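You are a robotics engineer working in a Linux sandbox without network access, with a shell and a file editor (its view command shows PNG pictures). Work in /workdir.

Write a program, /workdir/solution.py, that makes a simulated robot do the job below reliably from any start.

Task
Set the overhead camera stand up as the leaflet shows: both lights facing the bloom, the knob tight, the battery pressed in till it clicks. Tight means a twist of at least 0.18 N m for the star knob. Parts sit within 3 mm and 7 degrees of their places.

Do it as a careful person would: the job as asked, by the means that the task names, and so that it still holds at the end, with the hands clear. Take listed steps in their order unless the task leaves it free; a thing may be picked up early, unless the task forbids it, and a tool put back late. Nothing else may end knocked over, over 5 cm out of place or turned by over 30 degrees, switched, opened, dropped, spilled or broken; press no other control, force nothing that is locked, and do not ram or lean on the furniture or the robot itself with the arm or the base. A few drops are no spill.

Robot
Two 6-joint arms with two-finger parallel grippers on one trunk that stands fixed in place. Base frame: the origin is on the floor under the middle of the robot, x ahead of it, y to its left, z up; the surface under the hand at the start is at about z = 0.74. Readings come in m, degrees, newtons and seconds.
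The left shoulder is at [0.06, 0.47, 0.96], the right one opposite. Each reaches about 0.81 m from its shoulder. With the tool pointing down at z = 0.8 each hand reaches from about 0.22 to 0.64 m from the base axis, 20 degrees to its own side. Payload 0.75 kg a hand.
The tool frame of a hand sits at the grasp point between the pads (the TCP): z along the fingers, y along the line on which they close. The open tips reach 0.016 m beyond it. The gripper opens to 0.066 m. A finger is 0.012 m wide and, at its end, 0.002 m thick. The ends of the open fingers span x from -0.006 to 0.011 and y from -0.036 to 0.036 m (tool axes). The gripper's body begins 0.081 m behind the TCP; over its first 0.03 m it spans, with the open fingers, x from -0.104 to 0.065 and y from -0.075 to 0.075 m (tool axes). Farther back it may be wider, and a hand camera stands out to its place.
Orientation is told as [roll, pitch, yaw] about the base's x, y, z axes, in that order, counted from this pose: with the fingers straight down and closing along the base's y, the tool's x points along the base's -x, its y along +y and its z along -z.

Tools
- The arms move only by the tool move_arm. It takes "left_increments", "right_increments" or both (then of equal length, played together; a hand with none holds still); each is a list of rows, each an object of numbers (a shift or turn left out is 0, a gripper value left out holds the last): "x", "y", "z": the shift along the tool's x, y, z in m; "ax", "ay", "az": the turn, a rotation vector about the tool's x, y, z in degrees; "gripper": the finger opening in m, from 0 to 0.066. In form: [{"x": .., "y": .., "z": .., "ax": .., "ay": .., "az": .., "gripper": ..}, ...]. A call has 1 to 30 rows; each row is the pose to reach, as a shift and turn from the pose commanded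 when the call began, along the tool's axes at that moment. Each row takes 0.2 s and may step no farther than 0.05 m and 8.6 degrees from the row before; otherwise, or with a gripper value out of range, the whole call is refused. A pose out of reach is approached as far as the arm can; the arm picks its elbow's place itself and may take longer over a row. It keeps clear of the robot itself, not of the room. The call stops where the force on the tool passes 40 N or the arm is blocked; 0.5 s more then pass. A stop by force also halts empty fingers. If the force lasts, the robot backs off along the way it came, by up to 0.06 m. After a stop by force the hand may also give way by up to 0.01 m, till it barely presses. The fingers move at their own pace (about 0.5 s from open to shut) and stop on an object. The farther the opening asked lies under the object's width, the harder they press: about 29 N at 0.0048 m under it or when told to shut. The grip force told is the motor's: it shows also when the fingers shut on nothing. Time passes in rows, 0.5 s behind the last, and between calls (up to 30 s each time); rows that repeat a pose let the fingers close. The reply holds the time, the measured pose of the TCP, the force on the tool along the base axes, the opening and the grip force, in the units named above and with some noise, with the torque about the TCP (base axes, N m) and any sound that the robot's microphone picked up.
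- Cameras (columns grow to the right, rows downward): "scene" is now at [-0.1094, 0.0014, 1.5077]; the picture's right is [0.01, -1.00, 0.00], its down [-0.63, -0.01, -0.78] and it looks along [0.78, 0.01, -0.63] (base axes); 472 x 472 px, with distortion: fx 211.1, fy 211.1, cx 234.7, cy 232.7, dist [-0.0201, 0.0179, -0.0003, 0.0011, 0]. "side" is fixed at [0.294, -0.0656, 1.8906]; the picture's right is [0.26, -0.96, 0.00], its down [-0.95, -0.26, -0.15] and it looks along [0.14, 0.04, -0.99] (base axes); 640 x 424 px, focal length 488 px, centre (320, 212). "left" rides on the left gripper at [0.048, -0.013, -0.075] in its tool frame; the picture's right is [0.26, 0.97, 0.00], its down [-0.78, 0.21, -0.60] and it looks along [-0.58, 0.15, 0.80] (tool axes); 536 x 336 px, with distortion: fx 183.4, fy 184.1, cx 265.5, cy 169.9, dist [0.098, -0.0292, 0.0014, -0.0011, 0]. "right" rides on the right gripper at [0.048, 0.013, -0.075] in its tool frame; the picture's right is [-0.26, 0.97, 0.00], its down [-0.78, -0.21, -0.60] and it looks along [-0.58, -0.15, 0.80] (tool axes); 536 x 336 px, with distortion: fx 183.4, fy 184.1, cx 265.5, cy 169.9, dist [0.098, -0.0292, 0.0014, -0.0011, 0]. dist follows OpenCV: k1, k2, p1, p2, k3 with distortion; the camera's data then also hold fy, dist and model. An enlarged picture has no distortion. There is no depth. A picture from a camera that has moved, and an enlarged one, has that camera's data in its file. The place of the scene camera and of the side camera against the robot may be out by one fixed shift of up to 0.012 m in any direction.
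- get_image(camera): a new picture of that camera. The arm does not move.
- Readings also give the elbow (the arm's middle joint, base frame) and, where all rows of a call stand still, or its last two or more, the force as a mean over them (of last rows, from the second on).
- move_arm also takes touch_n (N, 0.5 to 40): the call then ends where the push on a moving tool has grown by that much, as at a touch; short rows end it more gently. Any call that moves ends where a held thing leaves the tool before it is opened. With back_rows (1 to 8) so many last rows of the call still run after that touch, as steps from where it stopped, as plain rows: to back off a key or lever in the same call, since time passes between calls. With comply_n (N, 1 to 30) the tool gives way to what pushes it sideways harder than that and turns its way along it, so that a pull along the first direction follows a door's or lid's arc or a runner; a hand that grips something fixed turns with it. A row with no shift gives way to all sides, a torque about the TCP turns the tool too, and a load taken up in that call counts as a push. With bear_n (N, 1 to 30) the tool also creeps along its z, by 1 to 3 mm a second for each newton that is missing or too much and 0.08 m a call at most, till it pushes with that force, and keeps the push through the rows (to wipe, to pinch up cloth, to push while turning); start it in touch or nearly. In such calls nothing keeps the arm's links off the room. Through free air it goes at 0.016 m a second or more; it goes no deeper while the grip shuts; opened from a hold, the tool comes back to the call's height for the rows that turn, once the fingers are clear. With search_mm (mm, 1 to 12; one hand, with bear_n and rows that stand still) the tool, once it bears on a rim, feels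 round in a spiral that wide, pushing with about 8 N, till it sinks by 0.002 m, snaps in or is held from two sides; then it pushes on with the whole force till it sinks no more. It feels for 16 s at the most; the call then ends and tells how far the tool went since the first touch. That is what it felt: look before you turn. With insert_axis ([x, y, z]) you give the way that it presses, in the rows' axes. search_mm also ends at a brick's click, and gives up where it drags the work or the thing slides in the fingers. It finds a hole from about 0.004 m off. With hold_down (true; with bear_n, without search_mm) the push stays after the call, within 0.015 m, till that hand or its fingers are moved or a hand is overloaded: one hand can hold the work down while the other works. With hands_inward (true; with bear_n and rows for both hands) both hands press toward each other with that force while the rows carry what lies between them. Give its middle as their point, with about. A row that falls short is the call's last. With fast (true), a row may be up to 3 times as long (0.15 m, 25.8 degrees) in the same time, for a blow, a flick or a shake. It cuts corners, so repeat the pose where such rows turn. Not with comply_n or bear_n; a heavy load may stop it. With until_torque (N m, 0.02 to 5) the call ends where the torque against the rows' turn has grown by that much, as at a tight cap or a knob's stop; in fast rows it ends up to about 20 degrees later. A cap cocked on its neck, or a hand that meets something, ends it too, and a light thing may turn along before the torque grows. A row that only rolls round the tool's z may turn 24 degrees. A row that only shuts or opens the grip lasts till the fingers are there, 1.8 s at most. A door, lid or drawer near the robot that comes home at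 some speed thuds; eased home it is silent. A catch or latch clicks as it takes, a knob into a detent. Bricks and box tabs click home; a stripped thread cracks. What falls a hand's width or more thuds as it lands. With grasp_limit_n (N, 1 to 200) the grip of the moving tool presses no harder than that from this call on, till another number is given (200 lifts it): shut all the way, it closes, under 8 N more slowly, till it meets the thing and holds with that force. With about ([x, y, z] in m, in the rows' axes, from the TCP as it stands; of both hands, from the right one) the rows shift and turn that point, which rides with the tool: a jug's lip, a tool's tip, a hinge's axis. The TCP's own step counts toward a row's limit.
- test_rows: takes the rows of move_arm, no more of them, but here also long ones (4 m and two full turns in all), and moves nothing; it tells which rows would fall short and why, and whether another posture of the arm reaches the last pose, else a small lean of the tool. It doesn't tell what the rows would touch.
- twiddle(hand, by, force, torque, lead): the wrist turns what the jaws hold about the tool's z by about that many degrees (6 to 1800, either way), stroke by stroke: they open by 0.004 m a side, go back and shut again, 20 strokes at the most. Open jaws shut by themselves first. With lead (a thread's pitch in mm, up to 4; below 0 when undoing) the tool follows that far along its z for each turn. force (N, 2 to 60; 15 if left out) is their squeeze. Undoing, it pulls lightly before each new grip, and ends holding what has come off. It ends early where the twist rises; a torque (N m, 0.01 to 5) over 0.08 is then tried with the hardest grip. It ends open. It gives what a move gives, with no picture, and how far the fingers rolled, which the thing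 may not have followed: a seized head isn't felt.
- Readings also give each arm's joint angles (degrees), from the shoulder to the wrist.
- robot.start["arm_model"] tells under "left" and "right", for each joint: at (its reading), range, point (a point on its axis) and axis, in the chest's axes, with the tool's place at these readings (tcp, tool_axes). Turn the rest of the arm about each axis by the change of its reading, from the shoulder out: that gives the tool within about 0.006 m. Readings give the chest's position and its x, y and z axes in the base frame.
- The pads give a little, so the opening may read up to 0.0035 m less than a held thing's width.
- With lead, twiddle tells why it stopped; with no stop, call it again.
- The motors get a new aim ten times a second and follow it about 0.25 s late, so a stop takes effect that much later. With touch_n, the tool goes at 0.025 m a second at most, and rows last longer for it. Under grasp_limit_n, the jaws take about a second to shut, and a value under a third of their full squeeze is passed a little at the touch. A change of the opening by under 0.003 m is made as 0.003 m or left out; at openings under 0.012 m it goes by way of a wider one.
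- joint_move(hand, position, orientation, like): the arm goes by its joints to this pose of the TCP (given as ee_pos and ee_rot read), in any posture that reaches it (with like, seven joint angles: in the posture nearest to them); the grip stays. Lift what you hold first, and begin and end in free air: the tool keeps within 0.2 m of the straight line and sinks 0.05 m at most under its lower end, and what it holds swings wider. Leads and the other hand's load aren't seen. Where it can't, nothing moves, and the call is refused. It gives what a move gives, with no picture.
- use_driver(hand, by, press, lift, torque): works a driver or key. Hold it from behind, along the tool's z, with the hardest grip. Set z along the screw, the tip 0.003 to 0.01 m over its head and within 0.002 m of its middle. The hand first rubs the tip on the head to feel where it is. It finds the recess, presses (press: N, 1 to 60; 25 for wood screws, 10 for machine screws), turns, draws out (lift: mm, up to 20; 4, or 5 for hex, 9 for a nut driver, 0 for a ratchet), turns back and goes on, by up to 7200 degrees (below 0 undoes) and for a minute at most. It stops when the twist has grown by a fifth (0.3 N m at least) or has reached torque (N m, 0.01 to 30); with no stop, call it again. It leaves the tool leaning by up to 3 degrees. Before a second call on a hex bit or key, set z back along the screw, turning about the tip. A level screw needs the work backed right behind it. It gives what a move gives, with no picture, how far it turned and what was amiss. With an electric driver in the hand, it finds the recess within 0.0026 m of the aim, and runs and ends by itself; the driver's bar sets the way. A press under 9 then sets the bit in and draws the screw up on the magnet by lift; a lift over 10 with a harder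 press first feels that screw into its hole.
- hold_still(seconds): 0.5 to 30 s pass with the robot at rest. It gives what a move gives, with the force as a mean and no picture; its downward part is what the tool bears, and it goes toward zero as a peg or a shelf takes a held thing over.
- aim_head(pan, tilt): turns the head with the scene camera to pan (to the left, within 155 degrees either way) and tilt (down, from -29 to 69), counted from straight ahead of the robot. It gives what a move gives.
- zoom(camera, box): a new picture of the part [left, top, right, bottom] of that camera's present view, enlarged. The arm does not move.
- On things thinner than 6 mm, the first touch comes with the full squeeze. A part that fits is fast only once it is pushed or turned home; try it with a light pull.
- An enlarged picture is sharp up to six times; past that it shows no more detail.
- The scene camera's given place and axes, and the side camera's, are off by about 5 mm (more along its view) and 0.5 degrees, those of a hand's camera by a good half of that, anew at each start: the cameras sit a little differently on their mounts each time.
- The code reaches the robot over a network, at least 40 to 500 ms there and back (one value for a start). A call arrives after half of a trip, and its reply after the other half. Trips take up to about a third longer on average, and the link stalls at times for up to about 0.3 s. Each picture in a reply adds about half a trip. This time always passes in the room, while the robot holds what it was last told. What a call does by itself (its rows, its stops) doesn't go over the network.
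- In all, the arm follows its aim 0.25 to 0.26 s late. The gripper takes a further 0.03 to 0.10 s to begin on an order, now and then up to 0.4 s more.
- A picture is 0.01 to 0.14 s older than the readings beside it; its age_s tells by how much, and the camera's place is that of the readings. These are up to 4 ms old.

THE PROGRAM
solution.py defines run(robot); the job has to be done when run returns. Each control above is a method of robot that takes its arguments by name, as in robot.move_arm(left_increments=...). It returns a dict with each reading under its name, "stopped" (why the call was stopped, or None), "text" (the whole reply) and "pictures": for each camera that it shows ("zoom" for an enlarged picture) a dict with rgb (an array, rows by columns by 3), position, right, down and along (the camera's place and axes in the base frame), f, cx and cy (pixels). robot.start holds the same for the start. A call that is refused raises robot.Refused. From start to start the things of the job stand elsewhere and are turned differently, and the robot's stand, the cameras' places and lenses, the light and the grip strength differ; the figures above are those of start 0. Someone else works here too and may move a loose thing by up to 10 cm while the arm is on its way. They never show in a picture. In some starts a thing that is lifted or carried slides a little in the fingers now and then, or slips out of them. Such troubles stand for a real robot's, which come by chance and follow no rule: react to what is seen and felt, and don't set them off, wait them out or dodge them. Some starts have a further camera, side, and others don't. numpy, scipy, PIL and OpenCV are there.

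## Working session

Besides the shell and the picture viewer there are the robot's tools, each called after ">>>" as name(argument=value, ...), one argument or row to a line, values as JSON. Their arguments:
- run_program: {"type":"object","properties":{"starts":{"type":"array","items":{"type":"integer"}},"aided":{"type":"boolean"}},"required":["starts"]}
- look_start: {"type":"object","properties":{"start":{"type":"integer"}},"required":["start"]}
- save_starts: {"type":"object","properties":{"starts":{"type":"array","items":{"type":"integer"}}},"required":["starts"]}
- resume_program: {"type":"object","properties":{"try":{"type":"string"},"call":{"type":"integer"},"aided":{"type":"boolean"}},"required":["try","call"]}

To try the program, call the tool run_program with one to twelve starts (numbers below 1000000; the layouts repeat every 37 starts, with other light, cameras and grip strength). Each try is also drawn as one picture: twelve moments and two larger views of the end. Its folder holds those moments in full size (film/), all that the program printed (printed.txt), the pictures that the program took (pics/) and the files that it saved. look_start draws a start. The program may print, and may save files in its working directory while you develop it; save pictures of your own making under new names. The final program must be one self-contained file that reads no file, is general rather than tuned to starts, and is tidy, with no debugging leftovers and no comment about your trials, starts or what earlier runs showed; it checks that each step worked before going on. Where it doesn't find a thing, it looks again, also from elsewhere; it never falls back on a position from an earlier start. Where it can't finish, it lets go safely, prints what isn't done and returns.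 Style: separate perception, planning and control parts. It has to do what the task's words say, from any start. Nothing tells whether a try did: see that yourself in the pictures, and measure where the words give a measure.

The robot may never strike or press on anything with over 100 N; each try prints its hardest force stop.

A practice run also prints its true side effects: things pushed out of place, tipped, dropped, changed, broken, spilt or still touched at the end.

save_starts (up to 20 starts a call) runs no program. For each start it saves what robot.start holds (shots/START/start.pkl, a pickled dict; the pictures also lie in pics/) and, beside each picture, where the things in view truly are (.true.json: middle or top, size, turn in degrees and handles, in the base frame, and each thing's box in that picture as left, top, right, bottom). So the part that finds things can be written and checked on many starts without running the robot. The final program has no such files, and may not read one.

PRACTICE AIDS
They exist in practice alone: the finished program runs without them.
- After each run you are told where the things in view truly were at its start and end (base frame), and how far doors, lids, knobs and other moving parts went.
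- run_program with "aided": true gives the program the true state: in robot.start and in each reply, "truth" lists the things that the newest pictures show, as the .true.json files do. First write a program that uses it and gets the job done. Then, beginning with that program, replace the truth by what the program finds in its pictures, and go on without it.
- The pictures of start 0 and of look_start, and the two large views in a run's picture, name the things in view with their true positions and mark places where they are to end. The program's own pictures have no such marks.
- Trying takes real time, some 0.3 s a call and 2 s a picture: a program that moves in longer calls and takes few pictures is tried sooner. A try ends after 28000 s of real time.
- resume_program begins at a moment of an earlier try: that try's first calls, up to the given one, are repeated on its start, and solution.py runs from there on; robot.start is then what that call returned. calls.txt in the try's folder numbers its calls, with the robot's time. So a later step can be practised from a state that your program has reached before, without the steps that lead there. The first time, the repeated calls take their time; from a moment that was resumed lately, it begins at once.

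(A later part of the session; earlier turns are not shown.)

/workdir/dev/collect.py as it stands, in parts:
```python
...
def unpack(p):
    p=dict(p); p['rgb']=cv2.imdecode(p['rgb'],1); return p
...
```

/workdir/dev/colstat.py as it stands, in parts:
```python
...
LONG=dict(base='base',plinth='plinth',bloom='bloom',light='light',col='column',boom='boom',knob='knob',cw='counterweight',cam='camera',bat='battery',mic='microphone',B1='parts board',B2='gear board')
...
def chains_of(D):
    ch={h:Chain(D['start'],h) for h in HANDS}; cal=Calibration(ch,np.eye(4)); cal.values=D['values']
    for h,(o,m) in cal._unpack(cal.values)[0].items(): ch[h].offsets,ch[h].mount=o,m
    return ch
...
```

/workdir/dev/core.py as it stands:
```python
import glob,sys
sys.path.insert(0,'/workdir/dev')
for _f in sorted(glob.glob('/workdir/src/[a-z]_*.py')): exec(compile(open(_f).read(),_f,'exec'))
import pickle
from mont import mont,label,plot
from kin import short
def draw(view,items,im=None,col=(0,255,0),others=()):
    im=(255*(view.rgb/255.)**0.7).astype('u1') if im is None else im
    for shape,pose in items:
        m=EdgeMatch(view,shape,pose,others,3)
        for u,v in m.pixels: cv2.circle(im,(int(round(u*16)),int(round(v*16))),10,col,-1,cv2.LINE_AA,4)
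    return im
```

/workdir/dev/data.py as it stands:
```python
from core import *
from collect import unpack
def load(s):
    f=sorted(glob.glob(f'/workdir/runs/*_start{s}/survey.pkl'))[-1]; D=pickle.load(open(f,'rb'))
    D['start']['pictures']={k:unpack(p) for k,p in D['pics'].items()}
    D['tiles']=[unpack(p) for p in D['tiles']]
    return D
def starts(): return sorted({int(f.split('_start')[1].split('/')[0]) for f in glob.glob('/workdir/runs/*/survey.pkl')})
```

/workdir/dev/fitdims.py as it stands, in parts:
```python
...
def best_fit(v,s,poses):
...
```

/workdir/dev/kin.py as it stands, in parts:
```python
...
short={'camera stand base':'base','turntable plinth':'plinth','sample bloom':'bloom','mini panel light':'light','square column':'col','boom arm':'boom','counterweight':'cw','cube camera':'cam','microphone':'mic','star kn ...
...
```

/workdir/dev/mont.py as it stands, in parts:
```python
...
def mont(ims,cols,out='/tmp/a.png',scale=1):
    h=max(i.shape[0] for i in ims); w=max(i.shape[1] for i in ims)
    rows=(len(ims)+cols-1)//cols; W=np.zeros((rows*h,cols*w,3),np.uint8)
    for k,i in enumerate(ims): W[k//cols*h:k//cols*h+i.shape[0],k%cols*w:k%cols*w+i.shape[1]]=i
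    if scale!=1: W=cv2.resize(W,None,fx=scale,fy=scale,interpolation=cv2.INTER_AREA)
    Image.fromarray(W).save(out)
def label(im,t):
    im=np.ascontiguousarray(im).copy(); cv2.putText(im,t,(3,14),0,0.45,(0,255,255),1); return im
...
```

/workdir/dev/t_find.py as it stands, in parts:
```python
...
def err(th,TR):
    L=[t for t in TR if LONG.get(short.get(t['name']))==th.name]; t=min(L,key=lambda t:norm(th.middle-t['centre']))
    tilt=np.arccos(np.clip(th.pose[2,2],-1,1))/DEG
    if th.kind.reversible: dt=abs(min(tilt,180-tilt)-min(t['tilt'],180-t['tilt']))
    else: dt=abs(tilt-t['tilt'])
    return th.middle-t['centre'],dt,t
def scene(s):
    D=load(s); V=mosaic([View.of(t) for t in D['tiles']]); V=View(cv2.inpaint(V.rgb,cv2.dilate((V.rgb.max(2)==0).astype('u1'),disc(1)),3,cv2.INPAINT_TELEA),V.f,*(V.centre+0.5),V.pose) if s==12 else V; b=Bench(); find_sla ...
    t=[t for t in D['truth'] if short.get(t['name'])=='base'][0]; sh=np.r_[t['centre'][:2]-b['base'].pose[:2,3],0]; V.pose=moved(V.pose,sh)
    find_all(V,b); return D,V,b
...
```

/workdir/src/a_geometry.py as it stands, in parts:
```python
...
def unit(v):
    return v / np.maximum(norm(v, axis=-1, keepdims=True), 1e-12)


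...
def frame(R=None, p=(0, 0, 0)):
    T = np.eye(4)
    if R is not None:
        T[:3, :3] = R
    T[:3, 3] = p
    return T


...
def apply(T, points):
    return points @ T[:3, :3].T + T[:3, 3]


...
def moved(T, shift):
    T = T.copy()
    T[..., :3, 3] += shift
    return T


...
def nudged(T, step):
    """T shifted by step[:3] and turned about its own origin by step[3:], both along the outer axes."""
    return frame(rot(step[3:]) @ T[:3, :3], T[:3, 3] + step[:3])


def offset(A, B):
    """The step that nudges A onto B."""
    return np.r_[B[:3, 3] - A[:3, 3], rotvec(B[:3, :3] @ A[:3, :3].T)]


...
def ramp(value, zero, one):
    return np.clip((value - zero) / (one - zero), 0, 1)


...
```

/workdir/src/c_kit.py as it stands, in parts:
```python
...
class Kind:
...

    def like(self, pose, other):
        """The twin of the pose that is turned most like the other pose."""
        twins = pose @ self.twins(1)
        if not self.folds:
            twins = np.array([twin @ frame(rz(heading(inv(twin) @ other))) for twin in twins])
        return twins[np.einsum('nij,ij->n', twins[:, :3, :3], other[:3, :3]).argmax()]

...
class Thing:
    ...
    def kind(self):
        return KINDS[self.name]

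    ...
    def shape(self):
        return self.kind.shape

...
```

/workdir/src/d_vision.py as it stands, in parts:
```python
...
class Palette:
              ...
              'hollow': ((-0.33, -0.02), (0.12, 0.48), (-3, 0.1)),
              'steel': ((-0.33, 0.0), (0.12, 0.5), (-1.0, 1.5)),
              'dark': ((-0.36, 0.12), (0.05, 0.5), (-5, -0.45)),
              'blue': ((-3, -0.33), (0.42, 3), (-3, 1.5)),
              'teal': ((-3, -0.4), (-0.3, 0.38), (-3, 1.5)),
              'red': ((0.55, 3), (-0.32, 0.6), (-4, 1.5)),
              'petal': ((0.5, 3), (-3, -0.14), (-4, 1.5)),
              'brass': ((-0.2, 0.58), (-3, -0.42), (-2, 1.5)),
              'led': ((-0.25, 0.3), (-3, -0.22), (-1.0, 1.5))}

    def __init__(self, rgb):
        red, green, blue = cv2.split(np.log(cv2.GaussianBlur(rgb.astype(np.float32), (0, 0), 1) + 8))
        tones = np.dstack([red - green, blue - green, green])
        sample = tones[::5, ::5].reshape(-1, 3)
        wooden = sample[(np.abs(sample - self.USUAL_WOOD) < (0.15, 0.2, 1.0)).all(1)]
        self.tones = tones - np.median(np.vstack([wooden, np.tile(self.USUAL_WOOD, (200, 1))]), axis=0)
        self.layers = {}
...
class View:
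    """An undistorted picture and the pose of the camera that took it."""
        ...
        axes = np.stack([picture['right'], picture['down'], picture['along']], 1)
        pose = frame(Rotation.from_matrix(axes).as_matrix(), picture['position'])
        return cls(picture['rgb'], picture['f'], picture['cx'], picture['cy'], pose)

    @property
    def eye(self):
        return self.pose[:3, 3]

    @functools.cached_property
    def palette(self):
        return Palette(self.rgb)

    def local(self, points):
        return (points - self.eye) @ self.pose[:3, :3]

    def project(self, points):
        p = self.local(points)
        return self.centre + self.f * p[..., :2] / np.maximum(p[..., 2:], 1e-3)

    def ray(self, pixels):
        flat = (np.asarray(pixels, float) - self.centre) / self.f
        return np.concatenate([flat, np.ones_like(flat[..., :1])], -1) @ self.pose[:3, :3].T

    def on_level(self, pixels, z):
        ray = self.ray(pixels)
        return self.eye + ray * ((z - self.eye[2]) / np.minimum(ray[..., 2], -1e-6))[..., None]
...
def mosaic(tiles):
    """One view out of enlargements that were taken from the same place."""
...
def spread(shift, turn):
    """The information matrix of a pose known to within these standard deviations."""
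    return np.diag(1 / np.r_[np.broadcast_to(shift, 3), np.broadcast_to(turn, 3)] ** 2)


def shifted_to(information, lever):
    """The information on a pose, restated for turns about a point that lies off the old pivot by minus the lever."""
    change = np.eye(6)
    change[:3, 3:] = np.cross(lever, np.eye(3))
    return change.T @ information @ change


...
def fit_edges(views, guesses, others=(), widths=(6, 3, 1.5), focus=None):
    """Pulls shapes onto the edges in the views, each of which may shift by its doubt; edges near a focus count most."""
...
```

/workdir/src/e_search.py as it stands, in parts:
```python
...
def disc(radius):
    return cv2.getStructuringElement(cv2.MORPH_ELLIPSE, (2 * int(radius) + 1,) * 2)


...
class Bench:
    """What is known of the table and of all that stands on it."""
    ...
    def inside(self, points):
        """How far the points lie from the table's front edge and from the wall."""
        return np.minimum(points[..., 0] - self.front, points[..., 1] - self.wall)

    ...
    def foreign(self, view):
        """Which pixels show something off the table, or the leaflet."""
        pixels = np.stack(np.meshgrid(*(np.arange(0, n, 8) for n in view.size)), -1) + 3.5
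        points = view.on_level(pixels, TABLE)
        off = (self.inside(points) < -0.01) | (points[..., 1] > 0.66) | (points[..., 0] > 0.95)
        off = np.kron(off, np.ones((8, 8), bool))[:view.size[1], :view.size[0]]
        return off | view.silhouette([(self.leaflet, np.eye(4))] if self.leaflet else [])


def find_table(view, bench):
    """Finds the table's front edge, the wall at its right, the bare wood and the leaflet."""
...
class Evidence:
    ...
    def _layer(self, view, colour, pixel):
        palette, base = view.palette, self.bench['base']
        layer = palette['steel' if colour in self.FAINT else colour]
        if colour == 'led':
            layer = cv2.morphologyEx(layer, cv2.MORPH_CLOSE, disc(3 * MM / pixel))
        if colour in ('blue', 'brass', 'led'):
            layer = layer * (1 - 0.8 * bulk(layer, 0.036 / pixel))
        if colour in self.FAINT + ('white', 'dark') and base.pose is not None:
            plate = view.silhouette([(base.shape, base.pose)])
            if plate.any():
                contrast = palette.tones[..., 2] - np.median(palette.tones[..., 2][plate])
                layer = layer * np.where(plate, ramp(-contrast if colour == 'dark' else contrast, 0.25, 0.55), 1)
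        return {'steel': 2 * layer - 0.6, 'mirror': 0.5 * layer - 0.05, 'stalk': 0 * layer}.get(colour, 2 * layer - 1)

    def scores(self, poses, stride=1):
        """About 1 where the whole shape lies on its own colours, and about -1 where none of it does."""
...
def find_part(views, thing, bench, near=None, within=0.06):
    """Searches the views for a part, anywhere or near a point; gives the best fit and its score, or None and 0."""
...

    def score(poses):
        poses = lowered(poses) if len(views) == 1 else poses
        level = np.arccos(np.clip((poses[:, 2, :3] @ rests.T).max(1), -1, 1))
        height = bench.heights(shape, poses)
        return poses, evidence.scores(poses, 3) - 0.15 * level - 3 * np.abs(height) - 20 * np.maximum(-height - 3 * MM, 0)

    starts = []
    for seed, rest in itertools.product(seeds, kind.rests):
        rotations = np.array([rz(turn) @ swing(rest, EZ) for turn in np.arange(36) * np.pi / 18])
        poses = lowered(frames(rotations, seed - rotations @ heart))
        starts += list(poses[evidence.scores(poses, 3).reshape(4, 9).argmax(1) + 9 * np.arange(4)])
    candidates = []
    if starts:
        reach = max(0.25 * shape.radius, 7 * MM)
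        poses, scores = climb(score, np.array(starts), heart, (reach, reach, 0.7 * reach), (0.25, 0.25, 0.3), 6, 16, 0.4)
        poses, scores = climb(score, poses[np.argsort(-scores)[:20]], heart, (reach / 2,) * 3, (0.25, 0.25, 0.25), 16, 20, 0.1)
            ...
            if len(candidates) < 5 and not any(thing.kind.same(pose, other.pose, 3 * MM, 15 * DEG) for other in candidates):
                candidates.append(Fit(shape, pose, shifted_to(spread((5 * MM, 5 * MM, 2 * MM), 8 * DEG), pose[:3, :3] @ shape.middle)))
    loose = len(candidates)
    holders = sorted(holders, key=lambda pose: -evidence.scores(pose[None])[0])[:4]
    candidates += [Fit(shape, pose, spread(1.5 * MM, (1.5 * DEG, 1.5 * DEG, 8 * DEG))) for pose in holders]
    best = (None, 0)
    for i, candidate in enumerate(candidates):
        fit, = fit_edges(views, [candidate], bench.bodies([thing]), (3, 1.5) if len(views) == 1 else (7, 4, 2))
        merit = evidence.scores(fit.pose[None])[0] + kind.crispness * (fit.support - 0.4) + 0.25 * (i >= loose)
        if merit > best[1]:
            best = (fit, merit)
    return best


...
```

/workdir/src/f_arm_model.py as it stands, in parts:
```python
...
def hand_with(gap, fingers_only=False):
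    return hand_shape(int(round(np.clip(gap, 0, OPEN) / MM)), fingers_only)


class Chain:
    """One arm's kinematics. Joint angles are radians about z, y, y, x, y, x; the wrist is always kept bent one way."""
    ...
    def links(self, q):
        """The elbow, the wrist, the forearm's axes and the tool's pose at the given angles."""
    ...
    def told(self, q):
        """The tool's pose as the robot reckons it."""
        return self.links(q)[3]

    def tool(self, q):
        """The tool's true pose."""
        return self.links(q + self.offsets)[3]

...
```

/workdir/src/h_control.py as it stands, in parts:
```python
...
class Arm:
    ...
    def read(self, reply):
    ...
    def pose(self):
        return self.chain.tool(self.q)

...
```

View /tmp/a.png

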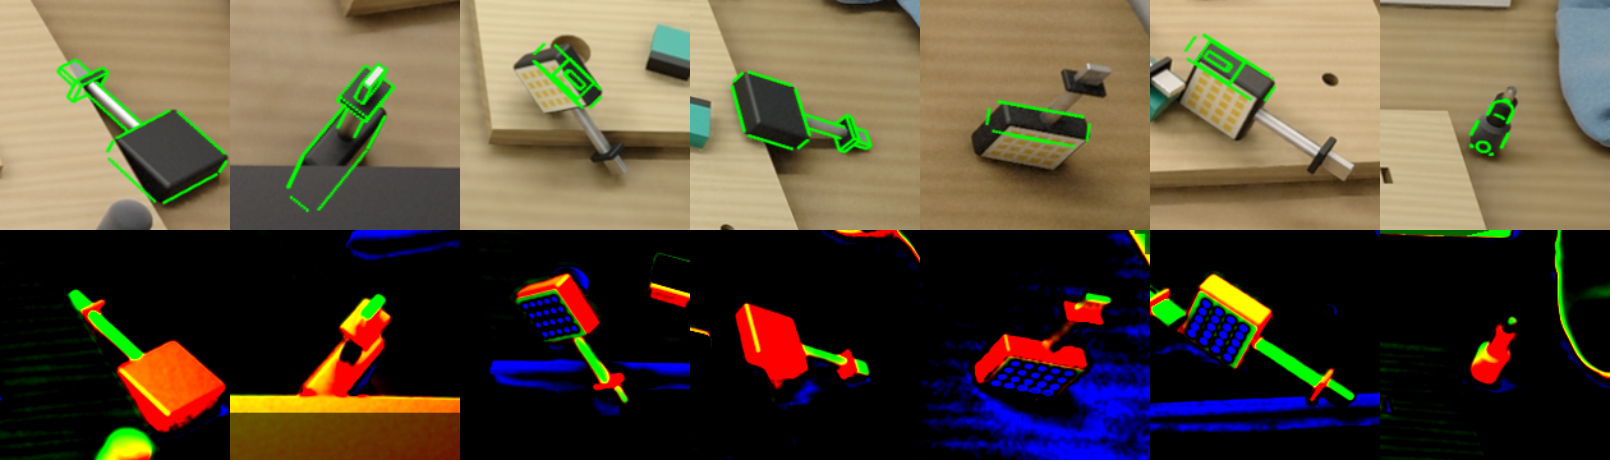

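```bash
cd /workdir && python3 - <<'E'
p='/workdir/src/e_search.py'; s=open(p).read()
s=s.replace("(self.inside(points) < -0.01)","(self.inside(points) < 0.004)")
s=s.replace('''            layer = cv2.morphologyEx(layer, cv2.MORPH_CLOSE, disc(3 * MM / pixel))
''','''            dots = ramp(cv2.morphologyEx(palette.tones[..., 1], cv2.MORPH_BLACKHAT, disc(3.5 * MM / pixel)), 0.1, 0.2)
            layer = cv2.morphologyEx((layer * dots).astype(np.float32), cv2.MORPH_CLOSE, disc(3.5 * MM / pixel))
            return 2 * cv2.dilate(layer, disc(1.5 * MM / pixel)) - 1
''').replace("('blue', 'brass', 'led')","('blue', 'brass')")
s=s.replace("itertools.product(seeds, kind.rests):","itertools.product(seeds, kind.lies):")
s=s.replace("- 0.15 * level -","- 0.15 * np.minimum(level, 0.8) -")
s=s.replace("        merit = evidence.scores(fit.pose[None])[0] + kind.crispness * (fit.support - 0.4) + 0.25 * (i >= loose)","""        shown = np.sqrt(min(fit.count / len(views) / (0.4 * len(shape.edge_points)), 1))
        merit = evidence.scores(fit.pose[None])[0] + kind.crispness * (fit.support * shown - 0.4) + 0.25 * (i >= loose)""")
open(p,'w').write(s)
p='/workdir/src/d_vision.py'; s=open(p).read()
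s=s.replace("'led': ((-0.25, 0.3), (-3, -0.22), (-1.0, 1.5))","'led': ((-0.25, 0.3), (-3, -0.12), (-1.0, 1.5))"); open(p,'w').write(s)
p='/workdir/src/c_kit.py'; s=open(p).read()
s=s.replace('''    def like(self''','''    @functools.cached_property
    def lies(self):
        """All directions that may point up, steadily or not, leaving out those that look alike."""
        lies, twins = [], self.twins()[:, :3, :3]
        for up in (*self.rests, EZ, -EZ, EY, -EY, EX, -EX):
            if all((twins @ up @ other).max() < 0.95 for other in lies):
                lies.append(up)
        return lies

    def like(self''')
open(p,'w').write(s)
E
cd dev && python3 t_find.py
```

```text
4 13.8s w-0.74 pli1.8 blo1.1 lig1.1 lig1.0 col0.7 boo1.4 kno1.0[3mm 97d t180] cou1.6 cam1.4 bat1.4 mic0.8
8 11.3s w-0.78 pli1.9 blo1.0 lig1.4 lig0.9 col0.7 boo1.4 kno1.2 cou1.6 cam1.3 bat1.5 mic1.0
10 12.9s w-0.74 pli1.9 blo1.0 lig1.3 lig1.2 col0.6 boo1.4 kno1.2 cou0.7[9mm 28d t37] cam1.2 bat1.5 mic0.9
11 10.7s w-0.68 pli1.8 blo0.9 lig1.1 lig1.0 col0.7 boo1.5 kno1.2 cou1.6 cam1.2 bat1.4 mic0.9
12 14.3s w-0.74 pli1.8 blo1.1 lig0.8 lig0.2[19mm 18d t92] col0.6 boo1.4 kno1.1 cou1.6 cam1.3 bat1.5 mic1.0
18 13.1s w-0.74 pli1.8 blo1.0 lig1.1[17mm 0d t90] lig0.5 col0.7 boo1.6 kno1.2 cou1.8 cam1.6 bat1.6 mic1.0
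20 11.1s w-0.69 pli1.9 blo1.2 lig1.3 lig1.0 col0.7 boo1.5 kno1.1 cou1.1 cam1.2 bat1.3 mic1.3
22 12.2s w-0.73 pli1.8 blo1.1 lig1.3 lig1.1 col0.7 boo1.6 kno1.1 cou1.1[5mm 12d t38] cam1.3 bat1.5 mic1.3
23 10.8s w-0.73 pli1.8 blo0.9 lig1.3 lig0.9 col0.7 boo1.5 kno0.9[2mm 63d t90] cou1.6 cam1.6 bat1.4 mic1.2
24 13.5s w-0.70 pli1.9 blo1.1 lig1.3 lig0.9 col0.7 boo1.4 kno1.1 cou1.6 cam1.4 bat1.4 mic1.0
27 14.0s w-0.69 pli1.8 blo1.0 lig1.4 lig1.3 col0.7 boo1.5 kno1.1 cou1.1[3mm 68d t90] cam0.9[14mm 1d t90] bat1.4 mic1.1
29 10.6s w-0.78 pli1.9 blo0.8 lig1.3 lig1.1 col0.8 boo1.5 kno1.1 cou1.6 cam1.6 bat1.5 mic1.3
31 10.5s w-0.74 pli1.9 blo1.0 lig1.1 lig1.0 col0.7 boo1.5 kno1.2 cou1.9 cam1.0 bat0.4[19mm 12d t90] mic1.3
34 14.4s w-0.74 pli1.9 blo1.2 lig1.5 lig1.2 col0.7 boo1.5 kno1.2 cou1.4 cam1.4 bat1.3 mic0.9
```

```bash
cd /workdir/dev && cat > t_look.py <<'E'
from t_find import *
from colstat import chains_of
import os
def bench_of(s):
    f=f'/tmp/bench{s}.pkl'; D=load(s)
    if not os.path.exists(f):
        D,V,b=scene(s); pickle.dump(([(t.name,t.pose) for t in b.slabs.values()],[t.pose for t in b.parts],V.pose,b.front,b.wall),open(f,'wb'))
    S,P,pose,fr,w=pickle.load(open(f,'rb')); V=mosaic([View.of(t) for t in D['tiles']]); V.pose=pose; b=Bench()
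    for n,p in S: b[n].pose=p
    for t,p in zip(b.parts,P): t.pose=p
    find_table(V,b); return D,V,b
def looks(D,ch):
    L={}
    for i,h,q,p,_ in D['looks']:
        v=View.of(unpack(p)); v.pose=ch[h].tool(q)@ch[h].mount; v.blockers=[(hand_with(OPEN,True),inv(ch[h].mount))]; L.setdefault(i,[]).append(v)
    return L
if __name__=='__main__':
  ims=[]
  for s in ([int(a) for a in sys.argv[1:]] or starts()):
    D,V,b=bench_of(s); ch=chains_of(D); o=str(s); t0=time.time(); res={}
    for i,Vs in looks(D,ch).items():
        if len(Vs)<2: continue
        t=D['truth'][i]; name=LONG[short[t['name']]]; th=min((p for p in b.parts if p.name==name),key=lambda p:norm(p.middle-t['centre']))
        fit,m=find_part(Vs,th,b,th.middle)
        if fit is None: o+=f' {name[:3]} NONE'; continue
        th.pose=fit.pose; e,dt,t=err(th,D['truth']); bad=norm(e)>0.0035 or dt>5; res[i]=fit.pose
        o+=f' {name[:3]}{m:.1f}/{fit.support*10:.0f}'+(f'[{norm(e)*1e3:.0f}mm {dt:.0f}d t{t["tilt"]}]' if bad else '')
        if bad: ims+=[label(cv2.resize(draw(v,[(th.shape,th.pose)])[:,100:436],(224,224)),f'{s} {name}') for v in Vs]
    print(o,'%.0fs'%(time.time()-t0)); pickle.dump(res,open(f'/tmp/look{s}.pkl','wb'))
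  if ims: mont(ims[:32],8,scale=0.9)
E
(python3 t_look.py 4 8 10 11 12 18 20 > /tmp/o1; cp /tmp/a.png /tmp/b.png) & sleep 20; python3 t_look.py 22 23 24 27 29 31 34 > /tmp/o2; wait; cat /tmp/o1 /tmp/o2
```

```text
4 pli1.9/10 blo1.2/7 col0.7/8 boo1.5/10[4mm 0d t0] cou1.3/10[7mm 1d t0] lig1.1/9 lig1.2/9 cam1.2/9 mic0.9/8 bat1.6/9 8s
8 pli1.8/9 blo1.1/9 col0.8/8 boo1.4/10 cou1.1/10[7mm 0d t0] kno1.0/7 lig1.2/9 6s
10 pli1.7/9 blo1.0/9 col0.6/7[4mm 0d t0] kno0.8/6[11mm 11d t0] lig1.4/9 4s
11 pli1.7/9 blo0.9/8 col0.6/7 boo1.6/10 kno0.7/5[7mm 5d t0] lig0.8/10[7mm 1d t0] lig1.1/9[5mm 0d t90] cam1.2/9[8mm 0d t44] mic0.7/8[7mm 3d t180] bat1.3/9[5mm 1d t90] 9s
12 pli1.8/10 blo0.9/8[4mm 0d t0] col0.7/8 boo1.4/10 cou0.9/4 kno0.4/5[6mm 167d t0] lig1.1/9 cam1.2/9 bat1.6/9[6mm 1d t90] 7s
18 pli1.6/9[7mm 1d t0] blo0.8/7[6mm 1d t0] col0.5/6[5mm 2d t0] boo1.5/10[5mm 0d t0] cou0.8/4[7mm 2d t0] kno0.7/6[10mm 11d t0] lig0.6/8[6mm 1d t180] cam0.6/6[11mm 21d t0] mic0.3/5[11mm 7d t0] bat1.5/9[7mm 2d t90] 9s
20 pli1.8/9 blo0.9/8 col0.7/7 boo1.4/9 kno0.9/6 lig1.3/8[8mm 1d t90] lig1.0/9[4mm 1d t53] cam1.4/9[7mm 0d t9] bat1.3/9[5mm 2d t90] 8s
22 pli1.8/9 blo1.2/9 col0.8/8 boo1.4/9 cou1.3/7 kno0.8/6[1mm 5d t0] lig0.5/4 cam1.2/9[7mm 1d t0] 7s
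23 pli1.7/9 blo1.0/8 col0.6/7 boo1.1/9[11mm 160d t10] cou0.5/7 lig1.6/9 cam1.3/9 bat1.5/9 7s
24 pli1.7/9 blo0.8/8[4mm 0d t0] col0.6/7 boo1.5/9 cou1.5/9[4mm 1d t0] kno0.9/7[6mm 13d t0] lig1.1/9 cam1.3/9 mic0.9/8 bat1.5/10 8s
27 pli1.6/8 blo1.0/7 col0.5/6 boo1.6/10[4mm 0d t0] cou1.0/5[7mm 56d t90] kno0.8/6[5mm 6d t0] cam1.0/9 bat1.4/9 6s
29 pli1.4/9[5mm 0d t0] blo0.9/9 col0.7/8 boo1.2/9[4mm 3d t0] lig1.2/8 lig1.0/9[5mm 1d t90] cam1.2/9 9s
31 pli1.6/8 blo0.9/7[4mm 1d t0] col0.4/5 boo1.6/10[13mm 179d t0] cou1.7/8[4mm 1d t0] kno0.9/7[4mm 6d t0] lig1.1/9 lig0.9/9[4mm 0d t100] cam1.3/9[7mm 0d t44] mic1.0/8[5mm 1d t91] bat0.6/7[5mm 7d t90] 11s
34 pli1.7/10[4mm 0d t0] blo0.8/7 col0.5/8[7mm 0d t0] boo1.6/10[6mm 1d t0] kno0.9/7[5mm 3d t0] lig1.0/9 cam1.2/9 mic0.9/8 bat1.1/9 7s
```

```bash
cd /workdir/dev && cat > t_cal0.py <<'E'
from t_look import *
np.set_printoptions(precision=1,suppress=True,linewidth=220)
for s in (11,18,20,34,8):
    D=load(s); res=pickle.load(open(f'/tmp/look{s}.pkl','rb')); v=D['values']; print(s,v[:6]/DEG,v[6:9]/MM,v[12:18]/DEG,v[18:21]/MM)
    print('   ',' '.join(short[D['truth'][i]['name']]+str((apply(P,KINDS[LONG[short[D['truth'][i]['name']]]].shape.middle)-D['truth'][i]['centre'])*1e3) for i,P in res.items()))
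E
python3 t_cal0.py
```

```text
11 [ 0.5 -0.3  0.1 -1.5 -0.6 -2.4] [-1.1  0.1  1.5] [-1.2  0.4 -1.   5.  -0.4  1. ] [-2.4 -1.2 -6.7]
    plinth[1.4 2.1 0.2] bloom[ 1.2  0.9 -0.2] col[1.4 0.1 1.6] boom[ 1.6 -0.8  1.4] knob[2.6 1.7 5.8] light[3.3 2.4 6. ] light[3.7 2.  3.4] cam[3.6 2.8 6.2] mic[3.3 4.1 4. ] bat[2.5 2.6 2.8]
18 [-1.5  0.7 -0.4  2.5 -2.2 -0.6] [-3.   3.9 -8.3] [-0.   0.2 -0.3  0.8 -1.3  2.9] [-2.2  1.2 -3.5]
    plinth[ 5.9 -0.9  3.3] bloom[3.8 4.5 0.7] col[ 4.6  0.9 -2.1] boom[ 4.7 -2.2  1.5] cw[ 5.9 -0.9 -2.8] knob[ 7.4 -5.9 -1. ] light[ 6.4  0.3 -0.2] cam[ 3.2 -3.2 10.4] mic[6.8 2.4 8. ] bat[4.7 4.5 0.6]
20 [-1.   0.6 -0.7  2.6  0.4  0.9] [1.3 0.3 1.4] [ 2.1  0.6 -0.7 -7.1  1.9  0.9] [1.7 1.6 5.4]
    plinth[ 0.3  1.  -0.6] bloom[-1.8 -0.1 -0. ] col[ 1.2  0.6 -0.4] boom[ 2.1  2.  -0. ] knob[ 0.9 -0.1  0.2] light[-2.1 -5.8 -4.7] light[-3.1 -2.  -2. ] cam[-1.7 -6.  -3.4] bat[-2.5 -3.6 -1.2]
34 [-2.   0.4 -0.6  4.1 -1.4 -3.2] [1.6 2.  1.4] [ 0.4 -0.   0.1 -0.9 -0.7  1. ] [-2.6 -0.7 -2.8]
    plinth[3.5 0.8 1.9] bloom[-0.2  0.4  0.3] col[ 6.6 -1.7  0.3] boom[ 5.  -3.6  1. ] knob[ 4.5 -0.6  1.7] light[ 2.4 -1.2  0.8] cam[2.5 0.4 1.6] mic[ 2.9 -1.4  0.8] bat[ 3.3  0.  -0.3]
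8 [ 0.6  0.  -0.4 -1.5  0.5 -0.5] [-2.9  3.4  0.8] [-0.4 -0.2  0.3  0.8 -0.6 -1.6] [0.6 0.6 1.8]
    plinth[ 1.6 -0.6  0.8] bloom[2.8 0.8 0.1] col[ 0.8 -0.   0.7] boom[-0.4 -0.8  0.9] cw[-0.9  1.1  7.3] knob[ 0.7 -0.9  1.9] light[-0.2  0.2  1.2]
```

View /tmp/a.png

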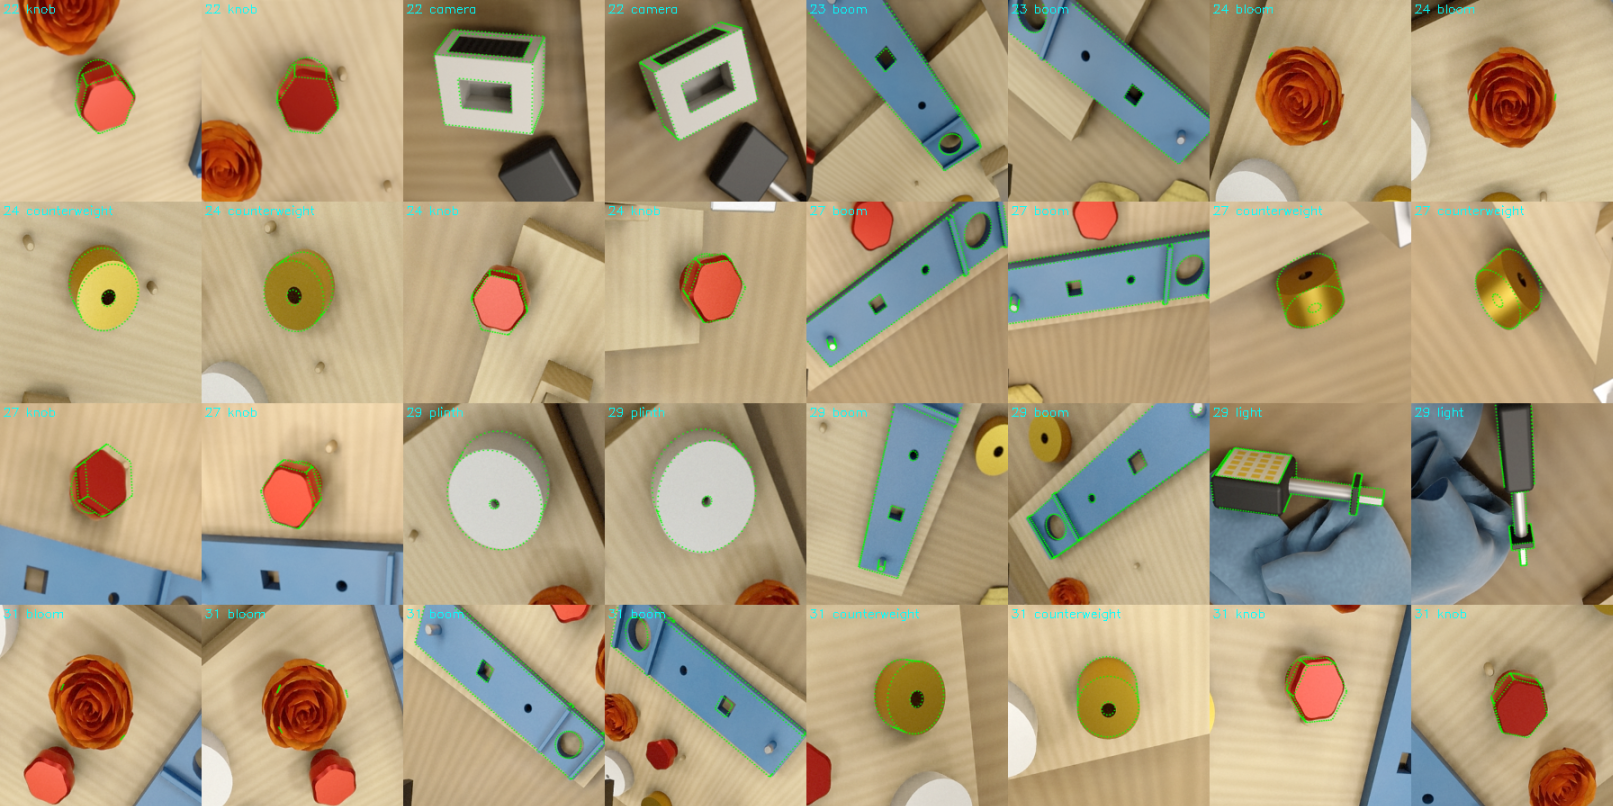

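```bash
cd /workdir/dev && cat > t_cal1.py <<'E'
# gather single-view sightings with truth -> /tmp/sight.pkl
from t_look import *
import fitdims
out={}
for s in starts():
    D=load(s); ch=chains_of(D); S=[]; res=pickle.load(open(f'/tmp/look{s}.pkl','rb'))
    t=[t for t in D['truth'] if short.get(t['name'])=='base'][0]; B=frame(rz(t['yaw']*DEG),[*t['centre'][:2],TABLE])
    for h,q,p in D['cal']:
        v=View.of(unpack(p)); v.pose=ch[h].tool(q)@ch[h].mount; v.blockers=[(hand_with(OPEN,True),inv(ch[h].mount))]; f=fitdims.best_fit(v,KINDS['base'].shape,[B])
        if f and f.support>0.6: S.append(('base',h,q,inv(v.pose)@f.pose,shifted_to(f.information,0*EZ),f.pose,v.pose,B))
    for i,h,q,p,t2 in D['looks']:
        t=D['truth'][i]; name=LONG[short[t['name']]]
        if i not in res or name in('knob','bloom','column'): continue
        v=View.of(unpack(p)); v.pose=ch[h].tool(q)@ch[h].mount; v.blockers=[(hand_with(OPEN,True),inv(ch[h].mount))]; sh=KINDS[name].shape; f=fitdims.best_fit(v,sh,[res[i]])
        t=min([x for x in t2 if x['name']==t['name']] or [t],key=lambda x:norm(np.array(x['centre'])-t['centre']))
        if f and f.support>0.85 and abs(np.arccos(f.pose[2,2])/DEG-t['tilt'])<6: S.append((name,h,q,apply(inv(v.pose)@f.pose,sh.middle),np.array(t['centre'])))
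    out[s]=(D['start'],S,D['values'])
    for k in D['start']['pictures']: D['start']['pictures'][k]['rgb']=D['start']['pictures'][k]['rgb'][:8,:8]
pickle.dump(out,open('/tmp/sight.pkl','wb'))
E
python3 t_cal1.py; cat > t_cal2.py <<'E'
from core import *
from scipy.optimize import least_squares
np.set_printoptions(precision=1,suppress=True,linewidth=220)
A=pickle.load(open('/tmp/sight.pkl','rb'))
def tool(c,q,x):
    e,w,fore,T=c.links(q); side=rz(q[0])[:,1]; com=w+0.08*T[:3,2]
    tq=lambda ax,p,ms: sum(m*np.cross(r-p,-EZ)@ax for m,r in ms)
    hand=[(0.9,com)]; fa=hand+[(0.8,(e+w)/2)]; up=fa+[(0.9,(e+c.shoulder)/2)]
    g=np.array([0,tq(side,c.shoulder,up)/0.8,tq(side,e,fa)/0.4,tq(fore[:,0],w,hand)/0.07,tq(fore[:,1],w,hand)/0.07,0])
    qq=q+x[:6]+x[12:18]*g+x[27:33]*(q-np.array([0,0,80*DEG,0,70*DEG,0]))
    c.UPPER_ARM=Chain.UPPER_ARM+[0,0,x[18]]; c.LOWER_ARM=0.3+x[19]; T=c.told(qq); c.UPPER_ARM=Chain.UPPER_ARM; c.LOWER_ARM=0.3
    return frame(rot(np.r_[x[23:25],0]),c.shoulder+x[20:23])@moved(T,-c.shoulder)
SD=np.r_[np.array([2,2,2,4,3,3])*DEG,[4*MM]*3,[0.4*DEG]*3,[1*DEG]*6,[2*MM]*2,[3*MM]*3,[0.5*DEG]*2,0.02,0.02,[0.02]*6]
VAR=dict(plain=[],flex=range(12,18),links=[18,19],stand=range(20,25),scale=[25],gear=range(27,33),flexstand=[*range(12,18),*range(20,25)])
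def fit(st,S,h,extra):
    c=Chain(st,h); idx=list(range(12))+list(extra); S=[s for s in S if s[1]==h]
    def res(u,split=False):
        x=np.zeros(33); x[idx]=u[3:]*SD[idx]; M=c.told_mount@nudged(np.eye(4),x[6:12]); rb=[]; rp=[]
        for s in S:
            C=tool(c,s[2],x)@M
            if s[0]=='base':
                P=s[3].copy(); P[2,3]*=1+x[25]; e=offset(nudged(s[7],np.r_[u[:2]*0.4*MM,0,0,0,u[2]*0.3*DEG]),C@P); rb.append(e*np.r_[[1e3]*3,[57.3/0.3]*3])
            else: e=(apply(C,s[3]*[1,1,1+x[25]])-s[4])*1e3; d=unit(C[:3,:3]@s[3]); rp.append(e-0.7*d*(d@e))
        if split: return np.array(rb),np.reshape(rp,(-1,3)),x
        return np.r_[np.ravel(rb)/0.7,np.ravel(rp)/0.7,u]
    r=least_squares(res,np.zeros(len(idx)+3),loss='soft_l1',f_scale=2,max_nfev=12); return res(r.x,True)
for k in sys.argv[1:]:
    R=[fit(A[s][0],A[s][1],h,VAR[k]) for s in list(A)[:8] for h in HANDS]; rb=np.vstack([r[0] for r in R]); rp=np.vstack([r[1] for r in R]); X=np.array([r[2] for r in R])/SD
    np.set_printoptions(precision=2); print(k,'base',np.sqrt((rb**2).mean(0)),'parts',np.sqrt((rp**2).mean(0)),len(rp)); idx=list(range(12))*(k=='plain')+list(VAR[k]); print('   mean',X.mean(0)[idx],'sd',X.std(0)[idx])
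E
python3 t_cal2.py plain flex links > /tmp/o1 & python3 t_cal2.py stand scale gear > /tmp/o2; wait; cat /tmp/o1 /tmp/o2
```

```text
plain base [0.7  0.88 0.79 0.87 1.01 0.51] parts [1.23 1.84 0.98] 75
   mean [-0.11 -0.06  0.03  0.09 -0.01 -0.16 -0.05  0.25 -0.02  0.19 -0.05 -0.06] sd [0.52 0.28 0.41 0.71 0.55 0.54 0.39 0.41 0.86 0.41 0.31 0.23]
flex base [0.5  0.63 0.56 0.89 0.88 0.49] parts [0.8  1.72 0.9 ] 75
   mean [ 0.    0.22 -0.23  0.18  0.08  0.  ] sd [0.   0.55 0.78 0.59 0.28 0.  ]
links base [0.53 0.67 0.56 0.74 0.84 0.54] parts [0.97 1.67 0.79] 75
   mean [-0.68 -0.35] sd [0.87 1.23]
stand base [0.36 0.42 0.45 0.61 0.72 0.44] parts [0.29 0.43 0.7 ] 75
   mean [-0.33 -0.13 -0.35  0.12 -0.44] sd [1.75 0.84 0.56 0.57 0.7 ]
scale base [0.69 0.87 0.78 0.88 1.02 0.5 ] parts [1.22 1.81 0.95] 75
   mean [-0.16] sd [0.44]
gear base [0.51 0.51 0.48 0.85 0.88 0.51] parts [0.67 0.89 0.87] 75
   mean [ 0.02 -0.09 -0.15 -0.03  0.01 -0.  ] sd [0.48 0.46 0.24 0.32 0.19 0.05]
```

```bash
cd /workdir/dev && cat > t_cal3.py <<'E'
import sys; sys.argv=sys.argv[:1]
from t_cal2 import *
SD[20:23]=6*MM
np.set_printoptions(precision=1)
RB=[];RP=[]
for s in A:
    o=''
    for h in HANDS:
        rb,rp,x=fit(A[s][0],A[s][1],h,VAR['stand']); o+=f'  {x[20:23]/MM} {x[23:25]/DEG} m{x[6:9]/MM}'; RB.append(rb); RP.append(rp)
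    print(s,o,A[s][0]['chest position'])
np.set_printoptions(precision=2)
print(np.sqrt((np.vstack(RB)**2).mean(0)),np.sqrt((np.vstack(RP)**2).mean(0)))
for k in ('flexstand',):
    R=[fit(A[s][0],A[s][1],h,VAR[k]) for s in list(A) for h in HANDS]; rb=np.vstack([r[0] for r in R]); rp=np.vstack([r[1] for r in R]); X=np.array([r[2] for r in R])/SD
    print(k,'base',np.sqrt((rb**2).mean(0)),'parts',np.sqrt((rp**2).mean(0)),len(rp)); idx=list(range(12))+list(VAR[k]); print('   mean',X.mean(0)[idx],'\n sd',X.std(0)[idx])
E
python3 t_cal3.py
```

```text
4   [ 4.6  2.9 -1.4] [-0.2 -0.4] m[ 0.   0.5 -0.5]  [ 1.6  0.9 -0.1] [0. 0.] m[-0.7  0.   1.3] [-0.0001, -0.0001, 0.96]
8   [-2.2  3.5 -3.8] [-0.3 -0.1] m[-1.8  3.2  3. ]  [-2.6 -2.3  1.6] [ 0.3 -0.6] m[0.7 0.  2. ] [0.0001, -0.0, 0.9601]
10   [-8.   0.4  0.3] [ 0.  -0.1] m[-0.6  1.2  1.7]  [ 6.  -2.  -6.6] [0.8 0.1] m[1.1 2.6 1.5] [0.0001, -0.0, 0.9601]
11   [-3.7  0.7 -1.8] [-0.2  0.1] m[-1.5 -0.2  1.6]  [-7.1 -5.6 -2.4] [0.6 0. ] m[-1.4 -1.3 -1.9] [-0.0001, 0.0001, 0.9599]
12   [5.  0.6 1.2] [-0.2  0.4] m[-0.3  2.5  3.5]  [0.1 1.5 0.8] [-0.  -0.5] m[-0.7  3.6 -9.5] [-0.0002, 0.0001, 0.96]
18   [-11.9   1.2  -1.4] [-0.  -0.3] m[ 0.1  0.5 -3.2]  [-8.1 -2.9 -0.5] [ 0.  -0.2] m[-2.1  0.3  0.2] [-0.0002, -0.0001, 0.9599]
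20   [ 0.1 -3.2  1.6] [ 0.1 -0.3] m[1.2 0.4 1.5]  [ 5.3  3.  -5.2] [ 0. -1.] m[1.5 4.5 2.4] [0.0, 0.0001, 0.96]
22   [-2.  -0.8 -0.4] [-0.3 -0.3] m[ 2.9 -1.4  0.1]  [ 8.3 -4.5 -2.8] [ 0.2 -0.5] m[ 1.   2.6 -2.1] [0.0002, -0.0001, 0.9601]
23   [3.3 2.5 0.9] [-0.3  0.4] m[-2.5  0.8  3.4]  [ 2.8  1.7 -0.1] [ 0. -0.] m[-4.   1.3 -6.5] [-0.0001, -0.0001, 0.9601]
24   [ 4.1  2.1 -0. ] [-0.3  0.5] m[ 0.4 -0.2 -0. ]  [3.2 4.2 0.3] [-0.1  0.6] m[-0.3  1.   2.9] [0.0001, -0.0, 0.9602]
27   [-6.  -1.3 -2.5] [ 0.3 -0.6] m[ 0.6  1.7 -1.5]  [-3.5 -0.9 -0.1] [0.3 0.2] m[-0.1  0.5  3.2] [0.0, 0.0, 0.9599]
29   [-5.9  2.1  0.9] [ 0.1 -0.3] m[ 0.5  3.2 -0.4]  [ 0.3 -4.1 -2.8] [ 0.2 -0.7] m[0.7 1.1 0.6] [-0.0001, -0.0002, 0.96]
31   [12.1  0.1 -3.5] [-0.4  0.8] m[-0.2  1.  -7.5]  [-6.7 -3.2 -1.6] [ 0.6 -0.2] m[ 2.   2.7 -0.6] [-0.0001, 0.0002, 0.9601]
34   [-9.9 -2.  -1.9] [0.3 0.2] m[1.3 0.8 2.7]  [-3.5  0.8 -1.8] [0.  0.1] m[-2.8 -1.1 -1.9] [0.0001, -0.0001, 0.96]
[0.35 0.37 0.46 0.58 0.63 0.41] [0.32 0.42 0.74]
flexstand base [0.32 0.33 0.44 0.56 0.6  0.41] parts [0.32 0.39 0.71] 126
   mean [ 0.01  0.05 -0.01 -0.02  0.05 -0.13 -0.04  0.34 -0.11  0.19  0.01 -0.    0.   -0.01 -0.18 -0.01 -0.08  0.   -0.11 -0.01 -0.25  0.   -0.17] 
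 sd [0.44 0.22 0.26 0.71 0.55 0.73 0.38 0.37 0.71 0.41 0.33 0.26 0.   0.21 0.4  0.22 0.22 0.   0.96 0.43 0.36 0.59 0.74]
```

```bash
cd /workdir
cd dev && cat > t_fing.py <<'E'
import sys; sys.argv=sys.argv[:1]
from t_cal2 import *
from data import load
SD[20:23]=6*MM
def und(p,k=3):
    K=np.array([[p['f'],0,p['cx']-.5],[0,p['fy'],p['cy']-.5],[0,0,1]]); K2=np.array([[p['f']*k,0,p['cx']*k-.5],[0,p['f']*k,p['cy']*k-.5],[0,0,1]])
    m=cv2.initUndistortRectifyMap(K,p['dist'],None,K2,(536*k,336*k),cv2.CV_32FC1); v=View.of(p); return View(cv2.remap(p['rgb'],*m,cv2.INTER_CUBIC),p['f']*k,p['cx']*k,p['cy']*k,v.pose)
if __name__=='__main__':
  ims=[]; E=[]
  np.set_printoptions(precision=1)
  for s in A:
    D=load(s); o=''
    for h in HANDS:
        c=Chain(D['start'],h); v=und(D['start']['pictures'][h],2); v.pose=c.told_mount; v.doubt=0; sh=hand_with(OPEN,True)
        f,=fit_edges([v],[Fit(sh,np.eye(4),spread(4*MM,0.3*DEG))],widths=(12,7,4,2),focus=FINGERTIP)
        m=offset(np.eye(4),inv(c.told_mount)@inv(f.pose)@c.told_mount); rb,rp,x=fit(A[s][0],A[s][1],h,VAR['stand']); o+=f'  {f.support:.2f} {m[:3]/MM} vs {x[6:9]/MM}'; E.append(np.r_[m[:3],x[6:9]]/MM)
        if len(ims)<4: ims.append(draw(v,[(sh,f.pose)])[220:,200:900])
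    print(s,o)
  E=np.array(E); print((E[:,:3]-E[:,3:])[::2].mean(0),(E[:,:3]-E[:,3:])[1::2].mean(0),(E[:,:3]-E[:,3:]).std(0),E.std(0)); mont(ims,2)
E
python3 t_fing.py
```

```text
4   0.50 [ 0.6 -0.2  1.3] vs [ 0.   0.5 -0.5]  0.49 [ 0.5 -2.2  3.7] vs [-0.7  0.   1.3]
8   0.53 [-1.6  0.4  3. ] vs [-1.8  3.2  3. ]  0.50 [ 0.6 -3.1  5.8] vs [0.7 0.  2. ]
10   0.50 [-0.6 -0.7  2.9] vs [-0.6  1.2  1.7]  0.48 [-0.3 -2.4  5.7] vs [1.1 2.6 1.5]
11   0.45 [-2.1 -2.8  4.9] vs [-1.5 -0.2  1.6]  0.51 [-0.8 -4.1  0.8] vs [-1.4 -1.3 -1.9]
12   0.57 [0.5 0.8 3.9] vs [-0.3  2.5  3.5]  0.45 [ 1.5 -3.   3.8] vs [-0.7  3.6 -9.5]
18   0.51 [ 0.5 -2.1 -1.4] vs [ 0.1  0.5 -3.2]  0.47 [-3.9 -3.3  1.9] vs [-2.1  0.3  0.2]
20   0.48 [ 1.3 -1.6  3.6] vs [1.2 0.4 1.5]  0.50 [1.  2.  4.3] vs [1.5 4.5 2.4]
22   0.51 [ 1.3 -3.8  3.8] vs [ 2.9 -1.4  0.1]  0.52 [ 2.4 -0.7  3.5] vs [ 1.   2.6 -2.1]
23   0.54 [-2.8 -2.6  5.7] vs [-2.5  0.8  3.4]  0.46 [-0.6 -2.8  5.6] vs [-4.   1.3 -6.5]
24   0.56 [ 0.6 -2.3  3. ] vs [ 0.4 -0.2 -0. ]  0.45 [ 1.5 -2.   5.9] vs [-0.3  1.   2.9]
27   0.52 [ 1.  -1.3  2.3] vs [ 0.6  1.7 -1.5]  0.52 [ 0.2 -0.8  5.1] vs [-0.1  0.5  3.2]
29   0.54 [ 1.5 -0.2  3.3] vs [ 0.5  3.2 -0.4]  0.48 [-0.2 -2.7  2.1] vs [0.7 1.1 0.6]
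31   0.37 [ 1.7 -3.3  2.6] vs [-0.2  1.  -7.5]  0.48 [1.3 0.8 1.5] vs [ 2.   2.7 -0.6]
34   0.52 [2.2 0.  4.9] vs [1.3 0.8 2.7]  0.49 [-1.3 -5.4  2.7] vs [-2.8 -1.1 -1.9]
[ 0.3 -2.4  2.8] [ 0.5 -3.4  4.4] [1.2 1.2 3.1] [1.5 1.7 1.7 1.5 1.5 3.2]
```

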